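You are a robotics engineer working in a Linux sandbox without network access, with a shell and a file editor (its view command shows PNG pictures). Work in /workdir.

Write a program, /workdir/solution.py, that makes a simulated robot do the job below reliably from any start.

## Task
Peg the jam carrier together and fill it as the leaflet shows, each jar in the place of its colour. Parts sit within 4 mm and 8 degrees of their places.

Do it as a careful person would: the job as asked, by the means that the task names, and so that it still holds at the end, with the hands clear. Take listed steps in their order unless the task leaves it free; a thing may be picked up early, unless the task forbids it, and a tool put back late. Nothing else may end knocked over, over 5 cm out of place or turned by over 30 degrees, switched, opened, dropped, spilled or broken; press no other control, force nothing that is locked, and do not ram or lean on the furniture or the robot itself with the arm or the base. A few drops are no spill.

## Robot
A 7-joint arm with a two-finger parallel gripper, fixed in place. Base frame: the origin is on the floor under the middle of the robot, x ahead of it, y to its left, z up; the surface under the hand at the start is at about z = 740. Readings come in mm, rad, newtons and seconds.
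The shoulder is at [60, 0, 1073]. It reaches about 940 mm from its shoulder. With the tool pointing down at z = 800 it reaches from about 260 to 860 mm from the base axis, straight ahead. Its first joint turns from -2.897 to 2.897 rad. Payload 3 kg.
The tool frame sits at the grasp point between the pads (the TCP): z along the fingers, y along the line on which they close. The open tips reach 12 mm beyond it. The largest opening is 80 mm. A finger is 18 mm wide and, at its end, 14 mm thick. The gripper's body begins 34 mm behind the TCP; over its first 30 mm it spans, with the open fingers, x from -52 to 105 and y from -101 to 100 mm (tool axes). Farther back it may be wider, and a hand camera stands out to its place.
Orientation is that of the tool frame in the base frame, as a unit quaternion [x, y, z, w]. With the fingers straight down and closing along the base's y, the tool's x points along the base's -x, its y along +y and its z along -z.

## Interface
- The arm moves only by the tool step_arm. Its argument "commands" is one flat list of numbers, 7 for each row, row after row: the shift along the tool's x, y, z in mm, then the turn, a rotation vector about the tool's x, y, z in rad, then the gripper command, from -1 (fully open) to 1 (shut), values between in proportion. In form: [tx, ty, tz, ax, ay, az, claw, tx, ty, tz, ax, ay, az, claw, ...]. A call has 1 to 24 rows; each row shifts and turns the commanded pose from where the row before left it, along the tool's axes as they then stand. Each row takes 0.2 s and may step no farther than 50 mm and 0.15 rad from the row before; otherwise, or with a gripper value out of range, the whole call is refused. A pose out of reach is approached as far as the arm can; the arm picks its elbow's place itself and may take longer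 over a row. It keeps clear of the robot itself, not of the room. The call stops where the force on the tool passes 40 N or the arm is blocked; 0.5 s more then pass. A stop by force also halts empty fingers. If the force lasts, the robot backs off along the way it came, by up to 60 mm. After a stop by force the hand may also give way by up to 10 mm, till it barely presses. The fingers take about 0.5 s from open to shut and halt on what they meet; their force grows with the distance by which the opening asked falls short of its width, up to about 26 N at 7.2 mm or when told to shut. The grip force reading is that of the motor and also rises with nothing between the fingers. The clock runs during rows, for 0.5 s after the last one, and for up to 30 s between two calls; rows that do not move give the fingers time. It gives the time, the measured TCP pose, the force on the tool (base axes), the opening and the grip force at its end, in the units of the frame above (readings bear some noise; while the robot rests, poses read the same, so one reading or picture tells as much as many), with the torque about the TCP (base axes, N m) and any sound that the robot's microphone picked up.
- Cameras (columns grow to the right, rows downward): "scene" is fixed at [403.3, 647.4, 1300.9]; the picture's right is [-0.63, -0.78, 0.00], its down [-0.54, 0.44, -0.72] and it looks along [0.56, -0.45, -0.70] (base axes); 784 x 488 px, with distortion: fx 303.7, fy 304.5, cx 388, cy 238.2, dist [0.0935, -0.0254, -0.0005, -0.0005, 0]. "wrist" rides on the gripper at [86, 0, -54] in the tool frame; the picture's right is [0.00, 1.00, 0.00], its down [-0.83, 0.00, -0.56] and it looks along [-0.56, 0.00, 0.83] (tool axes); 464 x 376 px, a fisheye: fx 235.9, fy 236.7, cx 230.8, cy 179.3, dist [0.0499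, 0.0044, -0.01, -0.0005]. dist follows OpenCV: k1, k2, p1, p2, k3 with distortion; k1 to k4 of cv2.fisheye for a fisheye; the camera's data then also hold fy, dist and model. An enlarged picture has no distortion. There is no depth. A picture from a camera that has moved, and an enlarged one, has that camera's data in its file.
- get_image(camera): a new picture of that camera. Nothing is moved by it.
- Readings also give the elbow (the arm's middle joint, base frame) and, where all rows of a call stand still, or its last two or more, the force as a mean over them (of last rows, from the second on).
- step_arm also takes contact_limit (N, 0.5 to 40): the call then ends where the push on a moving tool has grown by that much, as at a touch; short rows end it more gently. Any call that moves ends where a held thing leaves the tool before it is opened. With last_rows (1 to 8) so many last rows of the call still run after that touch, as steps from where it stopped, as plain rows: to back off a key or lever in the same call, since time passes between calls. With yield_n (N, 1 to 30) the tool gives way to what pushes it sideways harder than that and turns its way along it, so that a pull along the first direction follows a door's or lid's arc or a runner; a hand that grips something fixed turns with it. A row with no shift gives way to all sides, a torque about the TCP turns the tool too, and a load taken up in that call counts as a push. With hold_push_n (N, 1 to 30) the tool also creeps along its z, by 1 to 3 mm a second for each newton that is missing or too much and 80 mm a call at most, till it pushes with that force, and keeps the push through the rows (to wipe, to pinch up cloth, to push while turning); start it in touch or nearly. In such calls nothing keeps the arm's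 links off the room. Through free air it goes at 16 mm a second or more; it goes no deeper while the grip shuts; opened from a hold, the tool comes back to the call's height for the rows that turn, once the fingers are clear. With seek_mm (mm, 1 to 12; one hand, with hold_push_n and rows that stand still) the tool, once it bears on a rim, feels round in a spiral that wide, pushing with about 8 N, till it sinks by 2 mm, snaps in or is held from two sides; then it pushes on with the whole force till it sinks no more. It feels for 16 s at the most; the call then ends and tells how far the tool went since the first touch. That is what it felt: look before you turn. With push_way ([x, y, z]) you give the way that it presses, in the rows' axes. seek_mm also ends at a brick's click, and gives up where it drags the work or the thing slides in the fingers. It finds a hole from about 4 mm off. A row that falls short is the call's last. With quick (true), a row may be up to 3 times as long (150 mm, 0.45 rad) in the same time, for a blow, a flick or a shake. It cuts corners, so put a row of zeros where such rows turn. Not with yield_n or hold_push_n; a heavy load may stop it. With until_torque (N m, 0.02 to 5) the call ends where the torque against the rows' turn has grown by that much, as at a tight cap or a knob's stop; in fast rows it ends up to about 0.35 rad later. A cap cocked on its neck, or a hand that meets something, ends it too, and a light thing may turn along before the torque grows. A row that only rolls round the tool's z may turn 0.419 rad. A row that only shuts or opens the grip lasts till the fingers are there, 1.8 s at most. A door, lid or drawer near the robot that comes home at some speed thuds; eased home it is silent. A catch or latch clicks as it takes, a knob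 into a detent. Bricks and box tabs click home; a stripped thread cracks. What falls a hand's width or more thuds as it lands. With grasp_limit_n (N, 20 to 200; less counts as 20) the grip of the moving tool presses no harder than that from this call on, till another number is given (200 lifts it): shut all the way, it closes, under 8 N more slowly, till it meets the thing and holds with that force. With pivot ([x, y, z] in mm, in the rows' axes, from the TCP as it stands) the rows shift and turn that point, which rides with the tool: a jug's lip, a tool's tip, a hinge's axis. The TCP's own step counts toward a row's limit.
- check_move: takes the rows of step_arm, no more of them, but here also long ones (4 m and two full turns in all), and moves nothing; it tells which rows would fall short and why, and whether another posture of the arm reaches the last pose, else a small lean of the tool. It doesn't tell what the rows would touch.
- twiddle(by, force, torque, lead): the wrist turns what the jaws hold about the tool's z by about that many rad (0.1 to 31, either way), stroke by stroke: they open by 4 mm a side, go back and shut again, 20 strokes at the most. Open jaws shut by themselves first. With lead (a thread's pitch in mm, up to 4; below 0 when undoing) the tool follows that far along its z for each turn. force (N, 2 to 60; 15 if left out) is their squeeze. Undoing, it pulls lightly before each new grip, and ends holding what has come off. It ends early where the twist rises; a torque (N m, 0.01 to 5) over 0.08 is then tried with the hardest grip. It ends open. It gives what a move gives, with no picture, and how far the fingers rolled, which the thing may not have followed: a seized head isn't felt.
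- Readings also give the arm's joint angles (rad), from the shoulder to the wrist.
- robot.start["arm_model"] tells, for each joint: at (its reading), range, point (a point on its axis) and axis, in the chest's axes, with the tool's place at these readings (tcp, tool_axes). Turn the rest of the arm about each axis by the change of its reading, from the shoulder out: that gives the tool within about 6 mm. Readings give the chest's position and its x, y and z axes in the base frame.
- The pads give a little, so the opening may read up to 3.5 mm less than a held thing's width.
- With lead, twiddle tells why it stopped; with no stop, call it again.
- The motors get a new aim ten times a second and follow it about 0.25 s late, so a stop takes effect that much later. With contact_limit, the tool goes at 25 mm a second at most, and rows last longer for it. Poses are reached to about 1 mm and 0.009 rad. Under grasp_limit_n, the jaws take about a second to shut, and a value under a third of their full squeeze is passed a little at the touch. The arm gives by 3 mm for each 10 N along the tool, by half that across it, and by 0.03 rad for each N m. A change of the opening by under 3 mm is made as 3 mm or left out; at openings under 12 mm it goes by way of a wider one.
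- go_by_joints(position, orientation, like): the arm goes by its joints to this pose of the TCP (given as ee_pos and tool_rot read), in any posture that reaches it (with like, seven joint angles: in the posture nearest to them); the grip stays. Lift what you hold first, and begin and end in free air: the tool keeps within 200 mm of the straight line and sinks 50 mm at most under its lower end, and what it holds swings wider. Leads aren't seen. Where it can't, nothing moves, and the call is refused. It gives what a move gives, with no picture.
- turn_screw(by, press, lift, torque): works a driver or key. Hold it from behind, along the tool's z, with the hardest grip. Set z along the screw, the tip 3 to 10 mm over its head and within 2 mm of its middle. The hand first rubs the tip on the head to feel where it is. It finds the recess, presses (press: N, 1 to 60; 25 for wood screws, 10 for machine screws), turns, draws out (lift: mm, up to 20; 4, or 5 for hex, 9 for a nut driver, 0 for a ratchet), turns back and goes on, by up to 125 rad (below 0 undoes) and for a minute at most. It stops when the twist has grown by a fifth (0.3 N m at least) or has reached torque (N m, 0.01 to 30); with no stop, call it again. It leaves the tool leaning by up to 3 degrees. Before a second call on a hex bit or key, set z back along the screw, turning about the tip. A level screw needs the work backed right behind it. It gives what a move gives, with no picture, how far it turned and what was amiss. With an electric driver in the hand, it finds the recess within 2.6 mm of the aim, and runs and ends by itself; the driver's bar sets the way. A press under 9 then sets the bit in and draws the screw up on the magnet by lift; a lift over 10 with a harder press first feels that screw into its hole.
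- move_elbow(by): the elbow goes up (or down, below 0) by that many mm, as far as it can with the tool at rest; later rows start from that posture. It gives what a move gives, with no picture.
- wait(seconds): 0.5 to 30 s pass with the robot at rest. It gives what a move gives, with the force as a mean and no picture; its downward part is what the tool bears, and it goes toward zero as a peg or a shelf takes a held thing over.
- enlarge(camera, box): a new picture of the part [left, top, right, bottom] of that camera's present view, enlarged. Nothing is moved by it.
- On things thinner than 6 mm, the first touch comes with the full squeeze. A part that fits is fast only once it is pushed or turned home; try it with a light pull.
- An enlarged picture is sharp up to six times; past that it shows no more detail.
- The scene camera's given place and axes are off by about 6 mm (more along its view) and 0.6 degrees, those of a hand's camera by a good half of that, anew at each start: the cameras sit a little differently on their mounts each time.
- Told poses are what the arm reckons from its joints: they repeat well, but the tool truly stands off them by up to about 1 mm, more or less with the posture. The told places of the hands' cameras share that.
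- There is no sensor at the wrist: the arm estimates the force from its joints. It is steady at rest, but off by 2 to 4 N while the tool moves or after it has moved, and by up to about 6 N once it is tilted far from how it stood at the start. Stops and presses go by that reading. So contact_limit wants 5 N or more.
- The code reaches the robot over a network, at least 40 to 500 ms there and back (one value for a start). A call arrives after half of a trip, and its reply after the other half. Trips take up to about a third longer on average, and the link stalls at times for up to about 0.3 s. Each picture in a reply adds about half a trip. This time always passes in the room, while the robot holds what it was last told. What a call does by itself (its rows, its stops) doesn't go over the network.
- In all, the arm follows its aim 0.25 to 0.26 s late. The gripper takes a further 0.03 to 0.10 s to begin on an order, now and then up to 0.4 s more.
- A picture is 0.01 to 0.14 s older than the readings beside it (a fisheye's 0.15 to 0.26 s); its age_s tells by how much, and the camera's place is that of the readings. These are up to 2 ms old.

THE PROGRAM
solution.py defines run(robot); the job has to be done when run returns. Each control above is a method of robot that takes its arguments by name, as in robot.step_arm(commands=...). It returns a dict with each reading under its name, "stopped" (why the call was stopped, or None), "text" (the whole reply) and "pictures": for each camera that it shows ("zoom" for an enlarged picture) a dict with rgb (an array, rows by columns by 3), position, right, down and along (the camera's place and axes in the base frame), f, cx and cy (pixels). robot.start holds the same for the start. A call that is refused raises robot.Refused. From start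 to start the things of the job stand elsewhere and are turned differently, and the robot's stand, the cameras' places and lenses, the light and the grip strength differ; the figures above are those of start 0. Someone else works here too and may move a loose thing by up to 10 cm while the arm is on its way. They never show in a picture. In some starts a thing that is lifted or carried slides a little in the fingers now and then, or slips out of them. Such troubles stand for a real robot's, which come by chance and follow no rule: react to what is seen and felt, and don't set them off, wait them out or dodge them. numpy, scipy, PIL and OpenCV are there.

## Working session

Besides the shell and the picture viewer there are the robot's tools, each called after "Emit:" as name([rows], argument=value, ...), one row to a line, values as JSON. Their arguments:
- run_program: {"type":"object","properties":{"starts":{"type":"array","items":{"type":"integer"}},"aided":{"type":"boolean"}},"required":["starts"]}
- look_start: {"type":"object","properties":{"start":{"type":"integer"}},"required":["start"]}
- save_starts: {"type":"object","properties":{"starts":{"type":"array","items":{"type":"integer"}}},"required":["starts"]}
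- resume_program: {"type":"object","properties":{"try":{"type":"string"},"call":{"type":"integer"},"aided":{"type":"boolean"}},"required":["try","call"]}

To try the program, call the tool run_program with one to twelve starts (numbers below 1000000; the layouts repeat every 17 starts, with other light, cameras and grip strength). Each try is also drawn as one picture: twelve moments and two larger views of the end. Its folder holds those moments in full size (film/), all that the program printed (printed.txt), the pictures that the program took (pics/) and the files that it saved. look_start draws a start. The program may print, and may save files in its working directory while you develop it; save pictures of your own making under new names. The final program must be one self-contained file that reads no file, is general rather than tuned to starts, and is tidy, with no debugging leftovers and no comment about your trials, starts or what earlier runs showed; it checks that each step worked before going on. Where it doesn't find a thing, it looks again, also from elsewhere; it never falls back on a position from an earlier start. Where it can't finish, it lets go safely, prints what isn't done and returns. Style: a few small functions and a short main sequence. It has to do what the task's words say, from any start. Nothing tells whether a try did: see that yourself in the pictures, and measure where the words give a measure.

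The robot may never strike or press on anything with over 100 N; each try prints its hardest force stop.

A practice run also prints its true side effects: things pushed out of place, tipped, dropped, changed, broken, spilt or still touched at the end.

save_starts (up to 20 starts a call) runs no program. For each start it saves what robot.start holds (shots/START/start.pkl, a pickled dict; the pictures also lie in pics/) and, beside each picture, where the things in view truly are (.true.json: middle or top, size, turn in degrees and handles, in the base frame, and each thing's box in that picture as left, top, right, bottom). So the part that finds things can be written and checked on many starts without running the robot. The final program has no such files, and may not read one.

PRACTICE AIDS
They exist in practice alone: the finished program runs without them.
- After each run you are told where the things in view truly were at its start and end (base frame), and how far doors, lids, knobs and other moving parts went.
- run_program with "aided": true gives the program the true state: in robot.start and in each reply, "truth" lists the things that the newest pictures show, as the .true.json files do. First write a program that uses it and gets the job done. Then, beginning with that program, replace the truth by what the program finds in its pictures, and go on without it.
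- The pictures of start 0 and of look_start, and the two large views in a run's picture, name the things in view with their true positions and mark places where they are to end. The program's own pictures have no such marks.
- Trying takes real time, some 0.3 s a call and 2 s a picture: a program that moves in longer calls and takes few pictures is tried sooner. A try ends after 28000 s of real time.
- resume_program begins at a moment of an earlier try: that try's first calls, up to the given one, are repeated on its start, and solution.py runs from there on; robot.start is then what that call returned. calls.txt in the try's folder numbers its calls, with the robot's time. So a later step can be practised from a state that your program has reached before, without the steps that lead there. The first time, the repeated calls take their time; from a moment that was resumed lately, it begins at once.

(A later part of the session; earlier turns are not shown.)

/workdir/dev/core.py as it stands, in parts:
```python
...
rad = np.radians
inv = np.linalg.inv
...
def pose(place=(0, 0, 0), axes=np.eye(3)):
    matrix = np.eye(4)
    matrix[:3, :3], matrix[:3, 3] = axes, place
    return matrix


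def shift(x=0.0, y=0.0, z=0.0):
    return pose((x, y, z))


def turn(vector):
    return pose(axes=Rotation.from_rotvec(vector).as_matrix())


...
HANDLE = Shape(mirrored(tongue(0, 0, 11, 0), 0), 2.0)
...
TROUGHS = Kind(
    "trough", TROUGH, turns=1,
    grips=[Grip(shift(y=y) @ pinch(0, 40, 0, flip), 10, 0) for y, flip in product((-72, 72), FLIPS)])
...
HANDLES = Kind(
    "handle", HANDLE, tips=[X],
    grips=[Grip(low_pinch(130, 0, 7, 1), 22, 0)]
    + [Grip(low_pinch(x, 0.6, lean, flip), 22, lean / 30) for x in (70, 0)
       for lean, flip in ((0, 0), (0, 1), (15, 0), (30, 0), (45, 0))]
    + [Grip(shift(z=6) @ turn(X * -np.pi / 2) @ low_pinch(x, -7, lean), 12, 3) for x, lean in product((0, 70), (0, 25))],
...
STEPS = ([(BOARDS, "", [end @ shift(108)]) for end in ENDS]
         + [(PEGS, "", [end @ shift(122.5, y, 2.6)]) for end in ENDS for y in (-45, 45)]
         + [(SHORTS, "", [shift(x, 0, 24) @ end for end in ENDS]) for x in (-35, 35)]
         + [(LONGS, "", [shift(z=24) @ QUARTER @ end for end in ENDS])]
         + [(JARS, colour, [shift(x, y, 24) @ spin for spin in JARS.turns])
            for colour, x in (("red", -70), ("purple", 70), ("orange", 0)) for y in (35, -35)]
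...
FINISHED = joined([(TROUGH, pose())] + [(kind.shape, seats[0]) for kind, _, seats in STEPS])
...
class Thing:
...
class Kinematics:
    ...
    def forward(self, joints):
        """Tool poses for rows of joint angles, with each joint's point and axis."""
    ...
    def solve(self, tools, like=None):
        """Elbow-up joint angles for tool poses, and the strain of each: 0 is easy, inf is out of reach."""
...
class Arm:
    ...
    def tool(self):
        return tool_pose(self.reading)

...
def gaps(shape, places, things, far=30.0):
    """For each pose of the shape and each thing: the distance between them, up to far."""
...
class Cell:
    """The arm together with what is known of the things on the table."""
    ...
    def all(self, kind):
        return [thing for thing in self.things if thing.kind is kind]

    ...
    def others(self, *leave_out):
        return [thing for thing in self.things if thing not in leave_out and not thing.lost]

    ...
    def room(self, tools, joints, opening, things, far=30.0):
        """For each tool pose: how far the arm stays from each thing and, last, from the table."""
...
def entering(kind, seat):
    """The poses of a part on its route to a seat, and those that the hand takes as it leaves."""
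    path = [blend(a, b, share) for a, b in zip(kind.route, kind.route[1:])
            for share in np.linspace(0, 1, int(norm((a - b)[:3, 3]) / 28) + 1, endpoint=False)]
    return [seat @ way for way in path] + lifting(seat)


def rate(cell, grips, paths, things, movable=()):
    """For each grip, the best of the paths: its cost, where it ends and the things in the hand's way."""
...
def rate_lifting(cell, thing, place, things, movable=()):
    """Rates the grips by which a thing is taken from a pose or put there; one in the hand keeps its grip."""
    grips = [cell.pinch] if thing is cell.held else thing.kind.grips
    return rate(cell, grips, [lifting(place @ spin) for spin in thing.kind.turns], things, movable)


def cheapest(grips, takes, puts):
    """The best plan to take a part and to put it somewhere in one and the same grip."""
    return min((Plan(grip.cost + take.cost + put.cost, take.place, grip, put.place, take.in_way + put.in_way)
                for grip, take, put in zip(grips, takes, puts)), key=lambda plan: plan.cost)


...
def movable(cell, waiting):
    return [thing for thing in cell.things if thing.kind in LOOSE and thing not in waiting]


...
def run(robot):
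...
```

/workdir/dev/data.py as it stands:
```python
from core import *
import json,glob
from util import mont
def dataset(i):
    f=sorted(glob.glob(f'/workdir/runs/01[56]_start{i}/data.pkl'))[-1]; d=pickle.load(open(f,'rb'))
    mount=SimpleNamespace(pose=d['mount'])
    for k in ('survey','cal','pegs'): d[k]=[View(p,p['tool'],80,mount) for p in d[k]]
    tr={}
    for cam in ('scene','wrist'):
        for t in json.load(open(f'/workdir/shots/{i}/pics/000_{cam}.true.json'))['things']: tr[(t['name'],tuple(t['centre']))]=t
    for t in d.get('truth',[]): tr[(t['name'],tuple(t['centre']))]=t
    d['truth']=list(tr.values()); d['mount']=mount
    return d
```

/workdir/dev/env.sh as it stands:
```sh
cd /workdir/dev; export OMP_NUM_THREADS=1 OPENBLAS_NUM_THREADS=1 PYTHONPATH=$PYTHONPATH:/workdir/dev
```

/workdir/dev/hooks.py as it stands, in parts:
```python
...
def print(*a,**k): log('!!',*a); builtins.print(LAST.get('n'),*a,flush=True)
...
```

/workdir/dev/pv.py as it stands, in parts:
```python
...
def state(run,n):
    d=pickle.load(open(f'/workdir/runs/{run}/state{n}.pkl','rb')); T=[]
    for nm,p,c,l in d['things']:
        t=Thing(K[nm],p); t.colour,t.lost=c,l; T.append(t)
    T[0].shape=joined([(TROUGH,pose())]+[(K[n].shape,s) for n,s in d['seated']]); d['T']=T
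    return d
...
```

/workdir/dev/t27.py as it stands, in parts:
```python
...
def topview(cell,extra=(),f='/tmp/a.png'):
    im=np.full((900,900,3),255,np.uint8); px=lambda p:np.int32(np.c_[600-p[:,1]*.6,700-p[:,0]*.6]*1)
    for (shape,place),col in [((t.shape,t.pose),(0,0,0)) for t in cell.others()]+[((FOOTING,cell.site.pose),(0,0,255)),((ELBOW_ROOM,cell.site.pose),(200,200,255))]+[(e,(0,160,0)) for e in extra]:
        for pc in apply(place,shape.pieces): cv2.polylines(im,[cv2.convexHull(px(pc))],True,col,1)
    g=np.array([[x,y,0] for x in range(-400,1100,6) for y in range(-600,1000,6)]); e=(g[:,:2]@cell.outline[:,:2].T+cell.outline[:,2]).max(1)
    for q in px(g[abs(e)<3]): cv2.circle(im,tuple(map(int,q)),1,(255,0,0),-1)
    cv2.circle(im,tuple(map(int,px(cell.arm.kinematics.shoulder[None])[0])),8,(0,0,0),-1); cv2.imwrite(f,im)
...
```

```bash
cd /workdir/runs; for s in 1 2 4 5 6 8 9 11; do echo "--- $s"; grep -E "^(!!|REFIND|  stop|  BACK|== STEP|  found| PUT)" 024_start$s/log.txt | awk '/^== STEP/{st=$3" "$4; next} {print st": "$0}' | cut -c1-150 | grep -v "stop: contact\|stop: the push" | head -40; done
```

```text
--- 1
0 make_room: !! the jar is not where it was; trying again
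0 make_room: REFIND jar
0 make_room:   found [552.8 221.8 740.0 0.0 -0.0 -162.2]
0 make_room:  PUT at [339.6 680.5]
0 make_room:  PUT at [619.6 295.5]
3 peg:  PUT at [722.2 -50.3]
4 peg:  PUT at [162.9 580.3]
5 peg:  PUT at [162.1 546.3]
5 peg:   stop: stopped in row 5: the held thing left the tool; the commanded pose is now the measured one [0.4 -1.0 1.5] call 345
5 peg: !! the arm stopped: stopped in row 5: the held thing left the tool; the commanded pose is now the measured one; trying again
5 peg: REFIND peg
5 peg:   found [317.7 460.0 749.0 39.1 102.8 103.8]
5 peg: !! I find no way to shift the peg; trying again
5 peg: !! I find no way to shift the peg; trying again
5 peg: !! I find no way to shift the peg; trying again
5 peg: !! I find no way to shift the peg; trying again
5 peg: !! I find no way to shift the peg; trying again
5 peg: !! I find no way to shift the peg; trying again
5 peg: !! I find no way to shift the peg; trying again
5 peg: !! I find no way to shift the peg; trying again
5 peg: !! I find no way to shift the peg. Not done: peg, peg, short divider, short divider, long divider, red jar, red jar, purple jar, purple jar, or
5 peg: !! END real 934 calls 404
--- 2
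0 make_room:  PUT at [725.6 173.7]
0 make_room:  PUT at [480.6 383.7]
3 peg: !! the peg has slid in the fingers; trying again
3 peg:   BACK 0
3 peg:  PUT at [725.7 32.1]
3 peg: !! the peg has slid in the fingers; trying again
3 peg:   BACK 0
3 peg:  PUT at [725.7 -37.9]
3 peg: REFIND peg
3 peg:   found [726.2 -37.3 747.2 -125.5 3.8 125.5]
3 peg:  PUT at [725.7 67.1]
3 peg:  PUT at [725.7 67.1]
3 peg:  PUT at [725.7 67.1]
3 peg:  PUT at [725.7 67.1]
3 peg:  PUT at [725.7 67.1]
3 peg:  PUT at [725.7 67.1]
3 peg:  PUT at [725.7 67.1]
3 peg: !! the arm stopped: the held thing left the tool; the commanded pose is now the measured one; trying again
3 peg: REFIND jar
3 peg:   found [745.4 46.2 740.0 -0.0 -0.0 77.0]
4 peg:  PUT at [620.7 67.6]
4 peg:  PUT at [725.7 312.6]
15 jar:   stop: stopped in row 8: the force on the tool changed by as much as was asked; the commanded pos [0.5 -0.7 -1.2] call 907
18 peg: REFIND peg
18 peg:   found [354.5 742.4 747.0 74.1 -61.1 -61.1]
18 peg:  PUT at [528.3 152.8]
18 peg:   stop: stopped in row 3: the force on the tool changed by as much as was asked; the commanded pos [-1.6 -1.3 1.7] call 1049
18 peg:  PUT at [656.0 70.2]
18 peg: !! The carrier is pegged together and filled.
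18 peg: !! END real 2795 calls 1124
--- 4
0 make_room:  PUT at [533.5 320.2]
1 end: !! the arm stopped: the held thing left the tool; the commanded pose is now the measured one; trying again
1 end: REFIND end board
1 end:   found [240.7 484.9 756.0 0.0 -0.0 122.5]
10 jar: !! the jar has slipped out of the fingers; trying again
10 jar: REFIND jar
10 jar:   found [504.9 516.5 763.3 -0.9 0.5 -32.0]
10 jar:   stop: stopped in row 3: the force on the tool passed its limit at 104 N (the readings are from a [0.7 -2.9 -2.9] call 519
10 jar: !! the arm stopped: stopped in row 3: the force on the tool passed its limit at 104 N (the readings are from after the stop); the commanded po
10 jar:   stop: stopped in row 4: the force on the tool passed its limit at 49 N (the readings are from af [-0.9 -1.5 4.2] call 526
10 jar: !! the arm stopped: stopped in row 4: the force on the tool passed its limit at 49 N (the readings are from after the stop); the commanded pos
10 jar:   stop: stopped in row 2: the force on the tool passed its limit at 52 N (the readings are from af [1.9 -0.3 3.3] call 532
10 jar: !! the arm stopped: stopped in row 2: the force on the tool passed its limit at 52 N (the readings are from after the stop); the commanded pos
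10 jar:   stop: stopped in row 3: the force on the tool passed its limit at 96 N (the readings are from af [0.3 1.1 2.0] call 540
10 jar: !! the arm stopped: stopped in row 3: the force on the tool passed its limit at 96 N (the readings are from after the stop); the commanded pos
10 jar:   stop: stopped in row 3: the force on the tool passed its limit at 176 N (the readings are from a [0.8 -1.5 3.1] call 549
10 jar: !! the arm stopped: stopped in row 3: the force on the tool passed its limit at 176 N (the readings are from after the stop); the commanded po
10 jar:   stop: it fell short [-3.3 -1.9 31.3] call 558
10 jar: !! the arm stopped: it fell short; trying again
10 jar:   stop: it fell short [-0.4 -0.6 -0.3] call 559
10 jar: !! the arm stopped: it fell short; trying again
10 jar:   stop: stopped in row 3: the force on the tool passed its limit at 105 N (the readings are from a [0.2 -1.4 3.5] call 568
10 jar: !! the arm stopped: stopped in row 3: the force on the tool passed its limit at 105 N (the readings are from after the stop); the commanded po
10 jar: !! the jar is not where it was. Not done: red jar, red jar, purple jar, purple jar, orange jar, orange jar, handle, peg, peg.
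10 jar: !! END real 1669 calls 578
--- 5
0 make_room:  PUT at [161.9 629.2]
0 make_room:  PUT at [756.9 -35.8]
0 make_room:  PUT at [546.9 244.2]
4 peg:  PUT at [91.9 526.0]
9 long:   stop: stopped in row 3: the force on the tool changed by as much as was asked; the commanded pos [1.4 0.0 1.1] call 459
9 long:   stop: stopped in row 3: the force on the tool changed by as much as was asked; the commanded pos [0.6 0.7 1.4] call 463
9 long:   stop: stopped in row 3: the force on the tool changed by as much as was asked; the commanded pos [0.9 -0.8 2.2] call 467
12 jar: !! the jar is not where it was; trying again
12 jar: REFIND jar
12 jar:   found [707.9 303.0 740.0 0.0 -0.0 -121.7]
13 jar: !! the jar has slid in the fingers; trying again
13 jar:   BACK 0
13 jar:  PUT at [165.0 624.0]
13 jar: REFIND jar
13 jar:   found [182.1 605.8 740.0 0.0 -0.0 168.3]
15 jar: !! the jar has slipped out of the fingers; trying again
15 jar: REFIND jar
15 jar: !! I cannot find the jar; trying again
15 jar: REFIND jar
15 jar: !! I cannot find the jar; trying again
15 jar: REFIND jar
15 jar: !! I cannot find the jar; trying again
15 jar: REFIND jar
15 jar:   found [830.6 194.1 768.6 50.8 78.5 -51.5]
15 jar:  PUT at [598.2 16.8]
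15 jar:   stop: stopped in row 3: the force on the tool changed by as much as was asked; the commanded pos [-2.0 -0.2 3.1] call 1250
15 jar:  PUT at [691.1 -76.8]
18 peg: !! the peg has slid in the fingers; trying again
18 peg:   BACK 0
18 peg:  PUT at [104.5 573.7]
18 peg: !! the arm stopped: the held thing left the tool; the commanded pose is now the measured one; trying again
18 peg: REFIND peg
18 peg:   found [515.0 370.9 747.2 54.6 -88.3 -88.3]
18 peg: !! I find no way to shift the peg; trying again
18 peg: !! I find no way to shift the peg; trying again
18 peg: !! I find no way to shift the peg; trying again
18 peg: !! I find no way to shift the peg; trying again
18 peg: !! I find no way to shift the peg; trying again
18 peg: !! I find no way to shift the peg; trying again
18 peg: !! I find no way to shift the peg; trying again
--- 6
3 peg:   stop: stopped in row 3: the force on the tool changed by as much as was asked; the commanded pos [0.5 1.5 1.5] call 131
8 short:   stop: stopped in row 4: the force on the tool changed by as much as was asked; the commanded pos [1.0 1.2 0.2] call 312
8 short:   stop: stopped in row 4: the force on the tool changed by as much as was asked; the commanded pos [1.2 1.2 0.1] call 316
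15 jar:   stop: stopped in row 9: the force on the tool changed by as much as was asked; the commanded pos [0.5 2.0 -2.4] call 546
16 handle: !! there is no clear way; trying again
16 handle:   BACK 0
16 handle:  PUT at [718.9 2.9]
16 handle: !! there is no clear way; trying again
16 handle:   BACK 0
16 handle:  PUT at [788.9 72.9]
16 handle: !! there is no clear way; trying again
16 handle:   BACK 0
16 handle:  PUT at [788.9 72.9]
16 handle: !! there is no clear way; trying again
16 handle:   BACK 0
16 handle:  PUT at [788.9 72.9]
16 handle:   stop: stopped in row 1: the held thing left the tool; the commanded pose is now the measured one [0.5 0.8 -1.4] call 645
16 handle: !! the arm stopped: stopped in row 1: the held thing left the tool; the commanded pose is now the measured one; trying again
16 handle: REFIND handle
16 handle:   found [791.0 71.8 740.0 -0.0 0.0 5.7]
16 handle: !! there is no clear way; trying again
16 handle:   BACK 0
16 handle:  PUT at [683.9 107.9]
16 handle: !! there is no clear way; trying again
16 handle:   BACK 0
16 handle:  PUT at [753.9 107.9]
16 handle: !! there is no clear way; trying again
16 handle:   BACK 0
16 handle:  PUT at [753.9 107.9]
16 handle: !! there is no clear way; trying again
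16 handle:   BACK 0
16 handle:  PUT at [753.9 107.9]
16 handle: !! there is no clear way. Not done: handle, peg, peg.
16 handle:   BACK 0
16 handle:  PUT at [753.9 107.9]
16 handle: !! END real 1845 calls 793
--- 8
0 make_room:  PUT at [39.9 602.5]
0 make_room: !! the peg has slid in the fingers; trying again
0 make_room:   BACK 0
0 make_room:  PUT at [249.9 707.5]
0 make_room:   stop: stopped in row 3: the force on the tool changed by as much as was asked; the commanded pos [1.0 -0.6 0.4] call 54
0 make_room:  PUT at [74.9 707.5]
0 make_room:   stop: stopped in row 4: the held thing left the tool; the commanded pose is now the measured one [1.7 0.4 -0.1] call 72
0 make_room: !! the arm stopped: stopped in row 4: the held thing left the tool; the commanded pose is now the measured one; trying again
0 make_room: REFIND handle
0 make_room:   found [436.2 171.8 740.0 -0.0 -0.0 -55.8]
0 make_room:  PUT at [144.9 637.5]
0 make_room: !! the handle has slid in the fingers; trying again
0 make_room:   BACK 0
0 make_room:  PUT at [109.9 707.5]
0 make_room: !! the handle has slid in the fingers; trying again
0 make_room:   BACK 0
0 make_room:  PUT at [144.9 637.5]
0 make_room:  PUT at [494.9 252.5]
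3 peg:  PUT at [635.7 390.9]
9 long:   stop: stopped in row 2: the force on the tool passed its limit at 40 N (the readings are from af [-0.4 -0.7 -0.1] call 506
14 jar:   stop: stopped in row 9: the force on the tool changed by as much as was asked; the commanded pos [-0.9 -0.2 -1.6] call 672
16 handle: REFIND handle
16 handle:   found [132.1 634.3 740.0 -0.0 -0.0 15.0]
18 peg: !! The carrier is pegged together and filled.
18 peg: !! END real 2255 calls 866
--- 9
4 peg:  PUT at [621.5 -33.8]
5 peg:  PUT at [652.1 -29.5]
5 peg:   stop: stopped in row 3: the force on the tool changed by as much as was asked; the commanded pos [-0.6 -1.0 0.6] call 256
6 peg:  PUT at [232.4 705.7]
17 peg:  PUT at [616.2 -31.0]
17 peg: !! the peg has slid in the fingers; trying again
17 peg:   BACK 0
17 peg:  PUT at [546.2 4.0]
17 peg: REFIND peg
17 peg:   found [539.4 41.4 747.0 -105.9 -35.6 -105.9]
18 peg: !! The carrier is pegged together and filled.
18 peg: !! END real 2005 calls 827
--- 11
0 make_room:  PUT at [643.7 446.8]
0 make_room:  PUT at [573.7 26.8]
0 make_room:  PUT at [468.7 306.8]
8 short:   stop: stopped in row 4: the held thing left the tool; the commanded pose is now the measured one [0.7 -0.7 -0.8] call 380
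8 short: !! the arm stopped: stopped in row 4: the held thing left the tool; the commanded pose is now the measured one; trying again
8 short: REFIND short divider
8 short:   found [243.1 524.0 751.3 -3.3 -5.3 133.9]
9 long:   stop: stopped in row 3: the force on the tool changed by as much as was asked; the commanded pos [1.8 0.4 1.1] call 467
18 peg: !! The carrier is pegged together and filled.
18 peg: !! END real 2119 calls 809
```

```bash
cd /workdir/dev; cat pv.py; cat t27.py; cat t15.py; cat ed.py; cat m.py; cat dumps.py
```

```text
import core,json,glob
from core import *
K={k.name:k for k in (TROUGHS,BOARDS,JARS,HANDLES,RACKS,BLOCKS,LEAFLETS,SHORTS,LONGS,PEGS)}
def state(run,n):
    d=pickle.load(open(f'/workdir/runs/{run}/state{n}.pkl','rb')); T=[]
    for nm,p,c,l in d['things']:
        t=Thing(K[nm],p); t.colour,t.lost=c,l; T.append(t)
    T[0].shape=joined([(TROUGH,pose())]+[(K[n].shape,s) for n,s in d['seated']]); d['T']=T
    return d
def pic(run,n,d,width=0):
    f=f'/workdir/runs/{run}/pics/{n:03d}_zoom'; p=json.load(open(f+'.json')); p['rgb']=cv2.imread(f+'.png')[...,::-1].copy()
    tool=told_pose(p)@inv(d['arm']['camera'])
    return View(p,tool,width,SimpleNamespace(pose=d['arm']['mount']))
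import core,sys
from data import *
K={k.name:k for k in (TROUGHS,BOARDS,JARS,HANDLES,RACKS,BLOCKS,LEAFLETS,SHORTS,LONGS,PEGS)}
def loadfail(i):
    L,outline,site=pickle.load(open(f'/tmp/fail{i}.pkl','rb')); cell=Cell(Fake(i)); cell.outline=outline
    for n,p,c,l,s in L:
        t=Thing(K[n],p,None if n!='trough' else s); t.colour=c; t.lost=l; cell.things.append(t)
    cell.carrier=cell.things[0]; cell.site=Thing(TROUGHS,site,FINISHED); return cell
def topview(cell,extra=(),f='/tmp/a.png'):
    im=np.full((900,900,3),255,np.uint8); px=lambda p:np.int32(np.c_[600-p[:,1]*.6,700-p[:,0]*.6]*1)
    for (shape,place),col in [((t.shape,t.pose),(0,0,0)) for t in cell.others()]+[((FOOTING,cell.site.pose),(0,0,255)),((ELBOW_ROOM,cell.site.pose),(200,200,255))]+[(e,(0,160,0)) for e in extra]:
        for pc in apply(place,shape.pieces): cv2.polylines(im,[cv2.convexHull(px(pc))],True,col,1)
    g=np.array([[x,y,0] for x in range(-400,1100,6) for y in range(-600,1000,6)]); e=(g[:,:2]@cell.outline[:,:2].T+cell.outline[:,2]).max(1)
    for q in px(g[abs(e)<3]): cv2.circle(im,tuple(map(int,q)),1,(255,0,0),-1)
    cv2.circle(im,tuple(map(int,px(cell.arm.kinematics.shoulder[None])[0])),8,(0,0,0),-1); cv2.imwrite(f,im)
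if __name__=='__main__':
    cell=loadfail(5); h=cell.all(HANDLES)[0]
    takes=rate_lifting(cell,h,h.pose,cell.others(h),movable(cell,()))
    print([(round(t.cost,1),[x.kind.name for x in t.in_way]) for t in takes])
    for rest in h.kind.rests: F=free_spots(cell,h,rest); print(len(F))
    topview(cell,[(HANDLE,p) for p in free_spots(cell,h,pose())[:10]])
import core
from data import *
K={k.name:k for k in (TROUGHS,BOARDS,JARS,HANDLES,RACKS,BLOCKS,LEAFLETS,SHORTS,LONGS,PEGS)}
def go(i):
    d=dataset(i); T=truth_things(d); cell=Cell(Fake(i)); L,cell.outline=pickle.load(open(f'surv{i}.pkl','rb')); log=[]; t0=time.time()
    for n,p,c,l in L:
        t=Thing(K[n],p); t.colour=c; t.lost=l; cell.things.append(t)
        if n=='peg' and not l and p[2,2]>.5: t.pose=min((u for u in T if u.kind is PEGS),key=lambda u:norm(u.middle-t.middle)).pose
    cell.carrier=cell.things[0]; cell.arm.aim=pose()
    def locate(c,t):
        if t.lost: t.pose=max((u for u in T if u.kind is PEGS),key=lambda u:min(norm(u.middle[:2]-p[:2,3]) for n,p,_,l in L if not l)).pose; t.lost=False
        return t
    def pick(c,t,plan): c.held=t; c.pinch=plan.grip; c.grip=plan.grip.pose; log.append('%s%d:%.1f'%(t.kind.name[:2],[g is plan.grip for g in t.kind.grips].index(True),plan.cost))
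    def put(c,p): log[-1]+='>(%d,%d°)'%(norm(p[:2,3]-c.held.pose[:2,3]),np.degrees(norm(rotvec(inv(p)@c.held.pose))))*1; c.held.pose=p; c.held=None
    def withdraw(c): c.held=None
    core.locate,core.pick,core.put_down,core.insert,core.release=locate,pick,put,lambda c,s:0,lambda c,s:withdraw(c)
    try:
        make_room(cell); log.append('|')
        for s in STEPS: install(cell,*s)
    except Trouble as t:
        log.append('FAIL '+str(t)); pickle.dump(([(t.kind.name,t.pose,t.colour,t.lost,t.shape) for t in cell.things],cell.outline,cell.site.pose if cell.site else None),open(f'/tmp/fail{i}.pkl','wb'))
    print(i,*log,round(time.time()-t0),flush=True)
for i in map(int,sys.argv[1:]): go(i)
def sub(f,a,b):
    s=open(f).read(); assert s.count(a)==1,(f,a,s.count(a)); open(f,'w').write(s.replace(a,b))
def between(f,a,b,new):
    s=open(f).read(); i=s.index(a); j=s.index(b,i) if b else len(s); open(f,'w').write(s[:i]+new+s[j:])
import cv2,numpy as np,sys
run=sys.argv[1]; ns=sys.argv[2:]; cols=min(3,len(ns)) if len(ns)!=4 else 2; s=480 if len(ns)>2 else 690
ims=[cv2.resize(cv2.imread(f'/workdir/runs/{run}/dbg_{int(n):03d}.jpg'),(s,s),interpolation=cv2.INTER_AREA) for n in ns]
while len(ims)%cols: ims.append(ims[0]*0)
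cv2.imwrite('/tmp/a.jpg',np.vstack([np.hstack(ims[i:i+cols]) for i in range(0,len(ims),cols)]))
import core,glob,re
from core import *
K={k.name:k for k in (TROUGHS,BOARDS,JARS,HANDLES,RACKS,BLOCKS,LEAFLETS,SHORTS,LONGS,PEGS)}
_shapes={}
def load(f):
    d=pickle.load(open(f,'rb')); v=View.__new__(View); v.__dict__.update(d['view']); v.tones=np.sqrt(v.rgb.astype(np.float32)*255); v.hand=[(PALM,v.tool)]+hand_parts(v.tool,d['width'])[1:]
    T=[]
    for n,p,c,l in d['things']:
        t=Thing(K[n],p); t.colour,t.lost=c,l; T.append(t)
    key=(f.split('/')[-2],len(d['seated']))
    if key not in _shapes: _shapes[key]=joined([(TROUGH,pose())]+[(K[n].shape,s) for n,s in d['seated']])
    T[0].shape=_shapes[key]
    held=T[d['held']] if d['held'] is not None else None
    return SimpleNamespace(view=v,things=T,held=held,grip=d['grip'],pinch=d['pinch'],truth=d['truth'],width=d['width'],
        blockers=lambda *o:[(t.shape,t.pose) for t in T if t not in o and not t.lost])
def true_offset(d):
    if not d.truth: return None
    mid=apply(d.view.tool@inv(d.pinch),d.held.shape.middle)
    t=min(d.truth,key=lambda t:norm(t['centre']-mid)); e=(t['centre']-mid)@d.view.tool[:3,:3]
    nom=np.degrees(np.arccos(np.clip((d.view.tool@inv(d.pinch))[2,2],-1,1)))
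    return (e,t['tilt'],nom) if norm(e)<40 else None
def hovers(run):
    L=open(f'/workdir/runs/{run}/log.txt').read().split('\n'); out=[]; new=False
    for l in L:
        if l.startswith('  width'): new=True
        elif new and 'hand [' in l: out.append(int(l.split('#')[1])); new=False
    return out
```

```bash
cd /workdir/runs; grep -n -B14 -A6 "passed its limit" 024_start8/log.txt | cut -c1-220; echo; grep -v TRUE 024_start2/log.txt | sed -n '/STEP 3 /,/STEP 4 /p' | cut -c1-170
```

```text
199-   hand [0.0 -0.1 -0.0 -0.0 0.0 0.0] 0.90 car [0.5 -0.8 0.0] 0.81 at [1.0 0.8 149.8 0.3 -0.0 28.4] F [2.2 0.3 -1.1] #92
200-       TRUE car [-0.3 -0.9 0.1] t0 end[-107.5 -0.6 81.0] y0 t0 sho[34.6 1.4 42.0] y0 t0 end[108.9 0.6 81.0] y0 t0 sho[-34.7 0.1 42.0] y0 t0 lon[1.4 2.9 192.0] y28 t0 peg[123.2 -43.7 29.0] y0 t0 peg[122.2 46.1 29.0] y
201-   hand [0.0 -0.1 -0.0 -0.0 0.0 0.0] 1.00 car [-0.5 0.0 0.0] 0.87 at [0.4 -1.1 42.1 -0.2 0.1 23.2] F [0.8 0.4 -1.5] #93
202-       TRUE car [0.2 -0.9 0.1] t0 end[-107.5 -0.6 81.0] y0 t0 sho[34.6 1.4 42.0] y0 t0 end[108.9 0.6 81.0] y0 t0 sho[-34.7 0.1 42.0] y0 t0 lon[2.8 1.5 85.0] y23 t0 peg[123.2 -43.7 29.0] y0 t0 peg[122.2 46.1 29.0] y0 
203-   hand [0.0 -0.1 -0.1 -0.0 0.0 0.0] 1.00 car [0.2 0.1 0.0] 0.87 at [0.5 0.3 41.0 -0.1 0.1 22.7] F [0.7 0.2 -1.2] #94
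204-       TRUE car [0.0 -1.0 0.0] t0 end[-107.5 -0.5 81.0] y0 t0 sho[34.6 1.3 42.0] y0 t0 end[108.9 0.5 81.0] y0 t0 sho[-34.7 0.1 42.0] y0 t0 lon[1.4 1.4 84.0] y23 t0 peg[123.1 -43.8 29.0] y0 t0 peg[122.2 46.0 29.0] y0 
205-   hand [0.0 -0.1 -0.1 -0.0 0.0 0.1] 0.99 car [-0.1 -0.0 -0.1] 0.88 at [-0.0 1.0 39.2 0.1 0.0 0.1] F [0.7 -0.5 -0.9] #95
206-       TRUE car [0.1 -0.9 0.1] t0 end[-107.5 -0.7 81.0] y0 t0 sho[34.6 1.4 42.0] y0 t0 end[108.9 0.7 81.0] y0 t0 sho[-34.7 0.0 42.0] y0 t0 lon[0.7 0.7 82.0] y0 t0 peg[123.2 -43.6 29.0] y0 t0 peg[122.2 46.2 29.0] y0 t
207-   hand [0.0 -0.3 -0.1 -0.0 0.0 0.0] 1.00 car [0.2 -0.1 -0.0] 0.87 at [0.2 -0.2 20.2 -0.3 -0.2 0.1] F [0.5 0.8 0.3] #96
208-       TRUE car [-0.1 -0.8 0.2] t0 end[-107.5 -0.7 81.0] y0 t0 sho[35.3 0.7 42.0] y0 t0 end[110.3 0.8 81.0] y0 t0 sho[-34.7 0.0 42.0] y0 t0 lon[2.1 0.7 63.0] y0 t0 peg[123.2 -43.5 30.0] y0 t0 peg[122.9 45.6 30.0] y0 
209-   hand [0.0 -0.2 -0.1 -0.0 0.0 0.1] 1.00 car [0.8 0.2 0.2] 0.87 at [0.2 1.3 8.6 0.2 -0.0 -0.0] F [0.9 -0.5 -0.9] #97
210-       TRUE car [-0.2 -0.3 -0.0] t0 end[-108.2 -1.1 81.0] y0 t0 sho[36.1 -0.1 42.0] y0 t0 end[108.2 -0.3 81.0] y0 t0 sho[-34.7 0.1 42.0] y0 t0 lon[1.4 0.0 51.0] y0 t1 peg[123.1 -45.3 29.0] y0 t0 peg[122.3 44.5 29.0] 
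211-   hand [0.0 -0.3 -0.1 -0.0 0.0 0.1] 1.00 car [0.9 -0.2 -0.0] 0.87 at [-0.1 0.9 7.3 0.2 -0.0 0.0] F [-0.1 0.6 -0.4] #98
212-       TRUE car [-0.4 -0.7 -0.0] t0 end[-108.9 -0.5 81.0] y0 t0 sho[35.4 0.6 42.0] y0 t0 end[108.9 0.5 81.0] y0 t1 sho[-34.7 0.1 42.0] y0 t0 lon[1.4 0.0 50.0] y0 t1 peg[123.1 -43.8 29.0] y0 t0 peg[123.0 45.3 29.0] y0
213:  stop: stopped in row 2: the force on the tool passed its limit at 40 N (the readings are from af [-0.4 -0.7 -0.1] call 506
214-   hand [0.0 -0.5 -0.2 -0.0 0.0 0.0] 1.00 car [1.8 0.3 -0.0] 0.87 at [-0.5 1.0 1.7 0.2 0.3 -0.1] F [-0.2 -0.7 -0.1] #99
215-       TRUE car [-0.0 -0.3 0.0] t0 end[-109.6 -1.2 81.0] y0 t0 sho[35.4 -0.8 42.0] y0 t0 end[108.9 -0.9 81.0] y0 t1 sho[-34.6 -1.3 42.0] y0 t0 lon[0.7 -0.7 44.0] y0 t1 peg[123.1 -45.2 29.0] y0 t0 peg[122.3 44.6 29.0]
216-   hand [0.0 -0.3 -0.2 -0.0 0.0 0.1] 1.00 car [0.7 -0.2 -0.0] 0.83 at [0.4 1.0 0.9 -0.1 -0.1 0.0] F [-0.8 1.1 1.4] #100
217-       TRUE car [0.0 -0.8 0.0] t0 end[-110.3 -0.6 81.0] y0 t0 sho[35.3 0.6 42.0] y0 t0 end[108.2 -0.2 81.0] y0 t0 sho[-34.7 0.1 42.0] y0 t1 lon[0.7 0.7 43.0] y0 t1 peg[122.4 -44.5 29.0] y0 t0 peg[122.2 44.6 29.0] y0 
218-    car [0.3 0.3 -0.0] 0.92 at  F [1.9 1.3 -1.3] #101
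219-       TRUE car [-0.3 -1.1 0.0] t0 end[-110.3 -0.6 81.0] y0 t0 sho[35.3 0.6 42.0] y0 t0 end[108.2 -0.1 81.0] y0 t0 sho[-34.7 0.1 42.0] y0 t0 lon[0.7 0.7 42.0] y0 t0 peg[122.5 -44.4 29.0] y0 t0 peg[122.2 44.7 29.0] y0

== STEP 3 peg call 160 real 451 clock 298
  look peg  [-0.5 -0.4 0.0 0.0 -0.0 -2.3] 0.94 #24
PICK peg  grip 3 cost 1.8 at [232.4 389.3] call 164
  hover 0.94 [-0.3 0.1 -3.2] #25 
  width 15.0
  carrier 0.86 #26
!! the peg has slid in the fingers; trying again
  BACK 0
 PUT at [725.7 32.1]
!! the peg has slid in the fingers; trying again
  BACK 0
 PUT at [725.7 -37.9]
   hand [-0.0 0.2 -0.1 -0.0 -0.0 0.0] 0.76 #27
  look peg  [1.9 -0.9 0.0 -0.0 -0.0 0.4] 0.21 #28
REFIND peg
  likely [699.5 -35.9 7.2]u-0.0 [699.4 -35.7 7.0]u-0.0 [698.1 -35.0 7.0]u0.0 [698.2 -39.0 7.2]u0.0 #29
  examine 0.81 [726.2 -37.3 747.2 -125.5 3.8 125.5] #30 3 call 213
  found [726.2 -37.3 747.2 -125.5 3.8 125.5]
  look peg  [-0.0 0.3 -0.8 0.3 0.0 0.0] 0.82 #31
  look jar red [0.2 -0.5 0.0 -0.0 -0.0 0.0] 0.85 #32
PICK jar red grip 0 cost 0.0 at [618.9 111.0] call 219
  hover 0.89 [-0.0 -0.1 -0.2] #33 
  width 54.0
 PUT at [725.7 67.1]
   hand [-0.1 0.4 -0.1 -0.0 -0.0 -0.0] 0.72 #34
  look peg  [-0.0 -0.4 0.1 -0.7 0.0 -0.0] 0.92 #35
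  look jar red [-0.3 1.2 0.0 -0.0 -0.0 0.1] 0.88 #36
PICK jar red grip 0 cost 0.0 at [725.2 68.3] call 244
  hover 0.90 [0.1 0.0 0.0] #37 
  width 53.5
 PUT at [725.7 67.1]
   hand [-0.2 0.4 -0.1 -0.0 0.0 -0.0] 0.72 #38
  look peg  [-0.0 -0.1 0.0 0.0 0.0 -0.0] 0.92 #39
  look jar red [-0.1 1.0 0.0 -0.0 -0.0 0.1] 0.88 #40
PICK jar red grip 0 cost 0.0 at [725.5 68.0] call 270
  hover 0.87 [0.1 -0.2 0.0] #41 
  width 53.5
 PUT at [725.7 67.1]
   hand [-0.2 0.3 -0.2 -0.0 -0.0 0.0] 0.66 #42
  look peg  [-0.0 0.0 -0.1 -0.1 0.0 -0.0] 0.93 #43
  look jar red [-0.0 0.4 0.0 -0.0 -0.0 0.1] 0.88 #44
PICK jar red grip 0 cost 0.0 at [725.6 67.5] call 296
  hover 0.89 [0.2 -0.3 0.0] #45 
  width 53.5
 PUT at [725.7 67.1]
   hand [-0.1 0.2 0.1 -0.0 -0.0 0.0] 0.73 #46
  look peg  [-0.0 0.1 -0.0 0.1 0.0 -0.0] 0.92 #47
  look jar red [0.0 0.8 0.0 -0.0 -0.0 0.1] 0.86 #48
PICK jar red grip 0 cost 0.0 at [725.6 67.9] call 322
  hover 0.88 [-0.1 -0.4 -0.0] #49 
  width 53.5
 PUT at [725.7 67.1]
   hand [0.0 0.1 0.1 -0.0 -0.0 -0.0] 0.73 #50
  look peg  [-0.0 -0.2 0.1 -0.0 0.0 -0.0] 0.92 #51
  look jar red [-0.2 1.8 0.0 -0.0 -0.0 0.2] 0.87 #52
PICK jar red grip 0 cost 0.0 at [725.4 68.9] call 348
  hover 0.92 [-0.4 -0.3 -0.2] #53 
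  width 53.9
 PUT at [725.7 67.1]
   hand [-0.2 0.1 -0.1 -0.0 -0.0 0.0] 0.73 #54
  look peg  [-0.0 0.3 -0.1 -0.0 0.0 -0.0] 0.91 #55
  look jar red [-0.1 0.7 0.0 0.0 -0.0 -0.1] 0.88 #56
PICK jar red grip 0 cost 0.0 at [725.5 67.7] call 374
  hover 0.91 [0.1 -0.3 -0.2] #57 
  width 53.8
 PUT at [725.7 67.1]
!! the arm stopped: the held thing left the tool; the commanded pose is now the measured one; trying again
REFIND jar
  likely [745.1 46.8 32.9]u1.0 [753.3 48.5 27.1]u0.0 [778.6 51.1 27.1]u-0.0 [724.0 69.1 32.9]u1.0 #58
  examine 0.93 [745.4 46.2 740.0 -0.0 -0.0 77.0] #59 3 call 404
  found [745.4 46.2 740.0 -0.0 -0.0 77.0]
  look jar red [-0.1 0.2 0.0 -0.0 0.0 0.0] 0.92 #60
  look peg  [-0.0 0.2 0.3 0.6 0.0 0.0] 0.83 #61
PICK peg  grip 11 cost 3.5 at [700.7 -36.0] call 410
  hover 0.99 [0.0 0.4 -0.0] #62 
  width 14.3
   hand [0.1 0.1 0.1 -0.0 0.0 -0.0] 0.85 car [-0.1 0.6 0.1] 0.82 at [19.7 -0.9 90.1 -0.0 0.1 -0.1] F [1.2 -1.3 -0.7] #63
   hand [0.1 0.1 0.1 -0.0 0.0 -0.0] 0.53 car [0.2 0.1 0.1] 0.82 at [19.0 -0.4 25.3 -0.0 0.1 -0.1] F [0.7 1.2 -1.6] #64
   hand [0.0 0.1 0.0 -0.0 -0.0 -0.0] 0.56 car [-0.5 -0.1 -0.1] 0.78 at [1.4 0.2 25.6 -0.1 -0.2 0.2] F [0.6 -1.1 -0.3] #65
   hand [0.0 0.1 -0.0 0.0 -0.0 0.0] 0.58 car [0.3 0.0 0.0] 0.77 at [-0.5 0.1 12.9 -0.1 -0.2 0.2] F [2.1 -1.0 -1.4] #66
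   hand [0.0 0.0 -0.1 0.0 -0.0 0.0] 0.67 car [0.1 0.1 0.0] 0.75 at [0.1 -0.3 0.1 0.3 -0.0 -0.4] F [-0.5 0.4 -0.4] #67
    car [-0.3 -0.4 0.1] 0.80 at  F [1.7 0.2 -0.6] #68
  seated [0.0 -0.0 -0.7] 0.67 #69
== STEP 4 peg call 444 real 1062 clock 764
```

```bash
cd /workdir/runs; grep -v TRUE 024_start1/log.txt | sed -n '/STEP 5 /,$p' | cut -c1-170 | head -24; echo; grep -v TRUE 024_start5/log.txt | sed -n '/STEP 15 /,/STEP 16 /p' | cut -c1-190 | head -50;  grep -v TRUE 024_start5/log.txt | sed -n '/STEP 18 /,$p' | cut -c1-170 | head -22
```

```text
== STEP 5 peg call 306 real 736 clock 495
  look peg  [0.4 0.9 0.0 -0.0 -0.0 0.2] 0.79 #55
PICK peg  grip 13 cost 2.9 at [524.3 461.4] call 311
  hover 0.99 [0.4 -0.2 0.3] #56 
  width 14.8
 PUT at [162.1 546.3]
   hand [-0.0 0.4 -0.0 -0.0 -0.0 0.0] 0.74 #57
  look peg  [0.5 -0.9 0.0 0.0 0.0 1.8] 0.76 #58
PICK peg  grip 2 cost 2.1 at [163.1 546.6] call 335
  hover 0.96 [-0.4 0.9 -1.7] #59 
  width 15.0
  stop: stopped in row 5: the held thing left the tool; the commanded pose is now the measured one [0.4 -1.0 1.5] call 345
!! the arm stopped: stopped in row 5: the held thing left the tool; the commanded pose is now the measured one; trying again
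REFIND peg
  likely [307.3 511.1 7.2]u0.0 [335.2 480.5 21.0]u0.2 [300.0 502.6 23.0]u0.0 [304.3 506.0 7.0]u0.0 #60
  examine 0.00 [323.9 531.2 747.2 97.2 45.8 -97.2] #61 3 call 364
  examine 0.76 [317.7 460.0 749.0 39.1 102.8 103.8] #62 3 call 373
  found [317.7 460.0 749.0 39.1 102.8 103.8]
  look peg  [-0.1 0.0 -0.7 0.0 0.2 0.0] 0.86 #63
  look peg  [0.0 -0.0 0.1 0.0 0.0 0.0] 0.87 #64
!! I find no way to shift the peg; trying again
  look peg  [-0.0 0.0 -0.0 0.0 0.1 0.0] 0.86 #65
!! I find no way to shift the peg; trying again
  look peg  [-0.0 -0.0 0.0 0.0 0.0 0.0] 0.86 #66

== STEP 15 jar call 735 real 1864 clock 1161
  look jar orange [-0.6 1.9 0.0 0.0 -0.0 0.0] 0.97 #152
PICK jar orange grip 0 cost 0.2 at [821.9 -7.3] call 739
  hover 0.97 [0.3 0.1 0.2] #153 
  width 53.5
  carrier 0.97 #154
!! the jar has slipped out of the fingers; trying again
REFIND jar
  likely [295.6 315.2 27.1]u0.0 [702.8 432.2 32.9]u1.0 [666.0 265.2 32.9]u1.0 [437.9 364.5 27.1]u-0.0 #155
  examine 0.11 [271.3 293.8 767.1 -32.1 85.8 32.1] #156 3 call 773
  examine 0.20 [703.5 432.9 740.0 0.0 -0.0 -32.9] #157 3 call 783
  examine 0.14 [663.8 268.5 746.1 3.9 -5.1 91.9] #158 3 call 792
  likely [454.8 546.0 27.1]u0.0 [441.8 543.5 50.2]u-0.1 [415.1 559.0 53.1]u-0.0 [189.2 344.2 48.9]u1.0 #159
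  examine 0.17 [478.3 570.3 767.1 99.7 43.1 -99.7] #160 3 call 816
  examine 0.18 [466.3 566.4 792.2 107.1 40.4 -100.7] #161 3 call 825
  examine 0.18 [437.6 582.8 793.1 100.4 42.3 -100.4] #162 3 call 834
  likely [406.5 592.1 27.1]u-0.0 [216.4 440.0 27.1]u-0.0 [400.8 573.4 47.6]u0.1 [450.0 543.1 27.1]u0.0 #163
  examine 0.14 [428.7 617.7 767.1 97.4 45.7 -97.4] #164 3 call 859
  examine 0.17 [193.7 464.6 767.1 36.0 84.7 -36.0] #165 3 call 868
  examine 0.16 [424.2 596.5 784.8 96.2 39.3 -105.0] #166 3 call 877
!! I cannot find the jar; trying again
REFIND jar
  likely [298.8 308.4 29.5]u0.1 [441.3 361.2 27.1]u-0.0 [705.2 435.8 32.9]u1.0 [726.4 429.1 32.9]u1.0 #167
  examine 0.12 [272.5 287.7 766.4 -29.3 80.9 32.5] #168 3 call 895
  examine 0.09 [415.3 379.4 767.1 27.4 86.9 -27.4] #169 3 call 904
  examine 0.13 [705.2 436.4 740.0 -0.0 -0.0 -78.9] #170 3 call 914
  likely [215.9 438.9 27.1]u0.0 [187.2 429.4 43.1]u0.0 [708.1 444.5 32.9]u1.0 [756.5 417.9 32.9]u1.0 #171
  examine 0.10 [198.5 466.4 767.1 44.1 82.0 -44.1] #172 3 call 940
  examine 0.08 [162.0 452.2 783.1 35.4 84.9 -35.4] #173 3 call 949
  examine 0.12 [707.5 444.8 740.0 -0.0 0.0 36.9] #174 3 call 959
  likely [454.2 546.0 27.1]u0.0 [441.4 543.5 53.1]u-0.0 [706.8 473.4 32.9]u1.0 [429.0 549.9 55.3]u-0.2 #175
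  examine 0.11 [433.5 521.4 767.1 -39.9 83.4 39.9] #176 3 call 983
  examine 0.11 [415.8 521.3 793.1 -32.4 85.7 32.4] #177 3 call 992
  examine 0.12 [706.4 474.1 740.0 0.0 0.0 82.7] #178 3 call 1001
!! I cannot find the jar; trying again
REFIND jar
  likely [298.3 309.7 28.4]u0.1 [442.5 360.6 27.1]u0.0 [727.4 429.6 32.9]u1.0 [705.2 435.7 32.9]u1.0 #179
  examine 0.11 [271.9 288.7 766.6 -30.1 83.0 32.0] #180 3 call 1020
  examine 0.09 [415.6 379.2 767.1 28.2 86.8 -28.2] #181 3 call 1029
  examine 0.12 [727.7 429.2 740.0 -0.0 -0.0 0.2] #182 3 call 1039
  likely [217.7 440.8 27.1]u0.0 [400.1 571.4 49.1]u0.1 [405.7 592.1 27.1]u-0.0 [181.0 820.0 37.2]u-0.1 #183
  examine 0.10 [196.6 466.2 767.1 38.8 83.8 -38.8] #184 3 call 1064
  examine 0.07 [421.9 594.5 784.8 92.7 39.7 -106.1] #185 3 call 1073
  examine 0.09 [425.7 616.6 767.1 98.3 44.7 -98.3] #186 3 call 1082
  likely [215.5 438.6 27.1]u0.0 [223.6 429.6 27.5]u0.0 [400.0 589.0 27.1]u0.0 [715.4 452.9 32.9]u1.0 #187
  examine 0.12 [201.8 453.6 765.9 38.1 81.2 -40.1] #188 3 call 1107
  examine 0.16 [714.2 451.9 740.0 0.0 0.0 156.1] #189 3 call 1117
  examine 0.08 [257.7 535.7 783.1 38.2 84.0 -38.2] #190 3 call 1127
!! I cannot find the jar; trying again
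REFIND jar
== STEP 18 peg call 1396 real 3526 clock 2230
  look peg  [1.7 -0.8 0.0 0.0 0.0 0.3] 0.84 #237
PICK peg  grip 1 cost 1.1 at [90.0 525.5] call 1400
  hover 0.96 [-0.3 -0.3 -0.6] #238 
  width 15.0
  carrier 0.99 #239
!! the peg has slid in the fingers; trying again
  BACK 0
 PUT at [104.5 573.7]
!! the arm stopped: the held thing left the tool; the commanded pose is now the measured one; trying again
REFIND peg
  likely [505.2 600.5 12.5]u0.1 [494.5 587.0 26.8]u-0.0 [509.2 604.7 7.0]u0.0 [496.4 592.1 22.7]u-0.2 #240
  examine 0.24 [493.1 621.2 757.2 48.5 60.9 -11.4] #241 3 call 1433
  examine 0.24 [510.6 566.1 766.9 71.2 -101.4 -115.1] #242 3 call 1442
  examine 0.19 [487.6 625.3 750.7 96.3 17.7 67.6] #243 3 call 1451
  likely [491.3 381.9 7.2]u-0.0 [188.7 473.7 7.0]u0.0 [488.4 616.4 13.0]u-0.2 [487.1 384.0 7.0]u0.0 #244
  examine 0.78 [515.0 370.9 747.2 54.6 -88.3 -88.3] #245 3 call 1480
  found [515.0 370.9 747.2 54.6 -88.3 -88.3]
  look peg  [0.2 0.0 -1.1 0.0 -0.1 0.0] 0.91 #246
  look peg  [-0.3 0.0 -0.3 0.0 0.2 0.0] 0.92 #247
!! I find no way to shift the peg; trying again
  look peg  [0.0 0.0 -0.0 0.0 -0.0 0.0] 0.92 #248
```

```bash
cd /workdir/dev; . ./env.sh; cat > t28.py <<'E'
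import core
from pv import *
from t27 import topview
def cell_of(run,n):
    d=state(run,n); i=int(run.split('start')[1]); st=d['start']
    class R: start=st
    st['pictures']['wrist']['rgb']=np.zeros((376,464,3),np.uint8)
    c=Cell(R); c.things=d['T']; c.carrier=c.things[0]; c.__dict__.update(d['rest']); c.site=Thing(TROUGHS,d['site'] if d['site'] is not None else c.carrier.pose,FINISHED)
    c.arm.aim=d['arm']['aim']; return c
def P(v): return shift(*v[:3])@turn(rad(np.array(v[3:])))
if __name__=='__main__':
    c=cell_of('024_start6',16); h=c.all(HANDLES)[0]; topview(c,f='/tmp/a6.png')
    kind=HANDLES; seats=STEPS[15][2]; things=c.others(h)
    puts=rate(c,kind.grips,[entering(kind,c.carrier.pose@s) for s in seats],things,movable(c,()))
    plan=cheapest(kind.grips,rate_lifting(c,h,h.pose,things,movable(c,())),puts)
    a=c.arm; here=shift(z=60)@plan.start@plan.grip.pose; goal=plan.end@kind.route[0]@plan.grip.pose
    j0=a.kinematics.solve([here])[0][0]; j1=a.kinematics.solve([goal])[0][0]
    np.set_printoptions(precision=2); print(j0,j1,here[:3,3],goal[:3,3],a.kinematics.limits)
    levels = min(here[2, 3], goal[2, 3]) + np.arange(0, 400, 20)
    starts, ends = ([shift(z=max(0, level - tool[2, 3])) @ tool for level in levels] for tool in (here, goal))
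    (firsts, s0), (lasts, strain) = a.kinematics.solve(starts, j0), a.kinematics.solve(ends, j1)
    for l,f,la,s,s_ in zip(levels,firsts,lasts,strain,s0):
        J=np.linspace(f,la,30); tools=a.kinematics.forward(J)[0]; pl=tools@inv(plan.grip.pose)
        g=gaps(HANDLE,pl,things).min(0); r=c.room(tools,J,22,things).min(0)
        print(int(l),'%.1f %.1f'%(s_,s),g,r)
    print([t.kind.name for t in things])
E
python3 t28.py
```

```text
[ 0.27  0.39  0.    2.3   0.22  0.52 -2.24] [ 0.08  1.12  0.    0.65  0.09  1.46 -2.33] [553.48 144.74 813.51] [839.53  80.47 930.52] [[-2.25 -1.73 -2.86  0.1  -2.86 -0.58 -3.65]
 [ 2.25  1.73  2.86  3.04  2.86  3.12  2.08]]
813 0.0 0.4 [-5.03 30.   30.   30.   30.   30.  ] [24.33 30.   30.   30.   30.   30.   61.5 ]
833 0.0 0.4 [-5.97 30.   30.   30.   30.   30.  ] [24.4 30.  30.  30.  30.  30.  81.5]
853 0.0 0.4 [-5.97 30.   30.   30.   30.   30.  ] [ 24.7  30.   30.   30.   30.   30.  101.5]
873 0.0 0.4 [-5.23 30.   30.   30.   30.   30.  ] [ 24.4  30.   30.   30.   30.   30.  121.5]
893 0.0 0.4 [ 4.75 30.   30.   30.   30.   30.  ] [ 30.   30.   30.   30.   30.   30.  141.5]
913 0.0 0.4 [13.51 30.   30.   30.   30.   30.  ] [ 30.   30.   30.   30.   30.   30.  161.5]
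933 0.0 0.5 [18. 30. 30. 30. 30. 30.] [ 30.   30.   30.   30.   30.   30.  181.5]
953 0.0 inf [30. 30. 30. 30. 30. 30.] [ 30.   30.   30.   30.   30.   30.  201.5]
973 0.0 inf [30. 30. 30. 30. 30. 30.] [ 30.   30.   30.   30.   30.   30.  221.2]
993 0.0 inf [30. 30. 30. 30. 30. 30.] [ 30.    30.    30.    30.    30.    30.   240.56]
1013 0.0 inf [30. 30. 30. 30. 30. 30.] [ 30.    30.    30.    30.    30.    30.   259.34]
1033 0.0 inf [30. 30. 30. 30. 30. 30.] [ 30.    30.    30.    30.    30.    30.   277.25]
1053 0.0 inf [30. 30. 30. 30. 30. 30.] [ 30.    30.    30.    30.    30.    30.   280.32]
1073 0.0 inf [30. 30. 30. 30. 30. 30.] [ 30.    30.    30.    30.    30.    30.   307.29]
1093 0.0 inf [30. 30. 30. 30. 30. 30.] [ 30.    30.    30.    30.    30.    30.   320.37]
1113 0.0 inf [30. 30. 30. 30. 30. 30.] [ 30.    30.    30.    30.    30.    30.   355.05]
1133 0.0 inf [30. 30. 30. 30. 30. 30.] [ 30.    30.    30.    30.    30.    30.   361.67]
1153 0.0 inf [30. 30. 30. 30. 30. 30.] [ 30.    30.    30.    30.    30.    30.   364.69]
1173 0.0 inf [30. 30. 30. 30. 30. 30.] [ 30.    30.    30.    30.    30.    30.   367.71]
1193 0.0 inf [30. 30. 30. 30. 30. 30.] [ 30.    30.    30.    30.    30.    30.   370.73]
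['trough', 'rack', 'leaflet', 'peg block', 'peg', 'peg']
```

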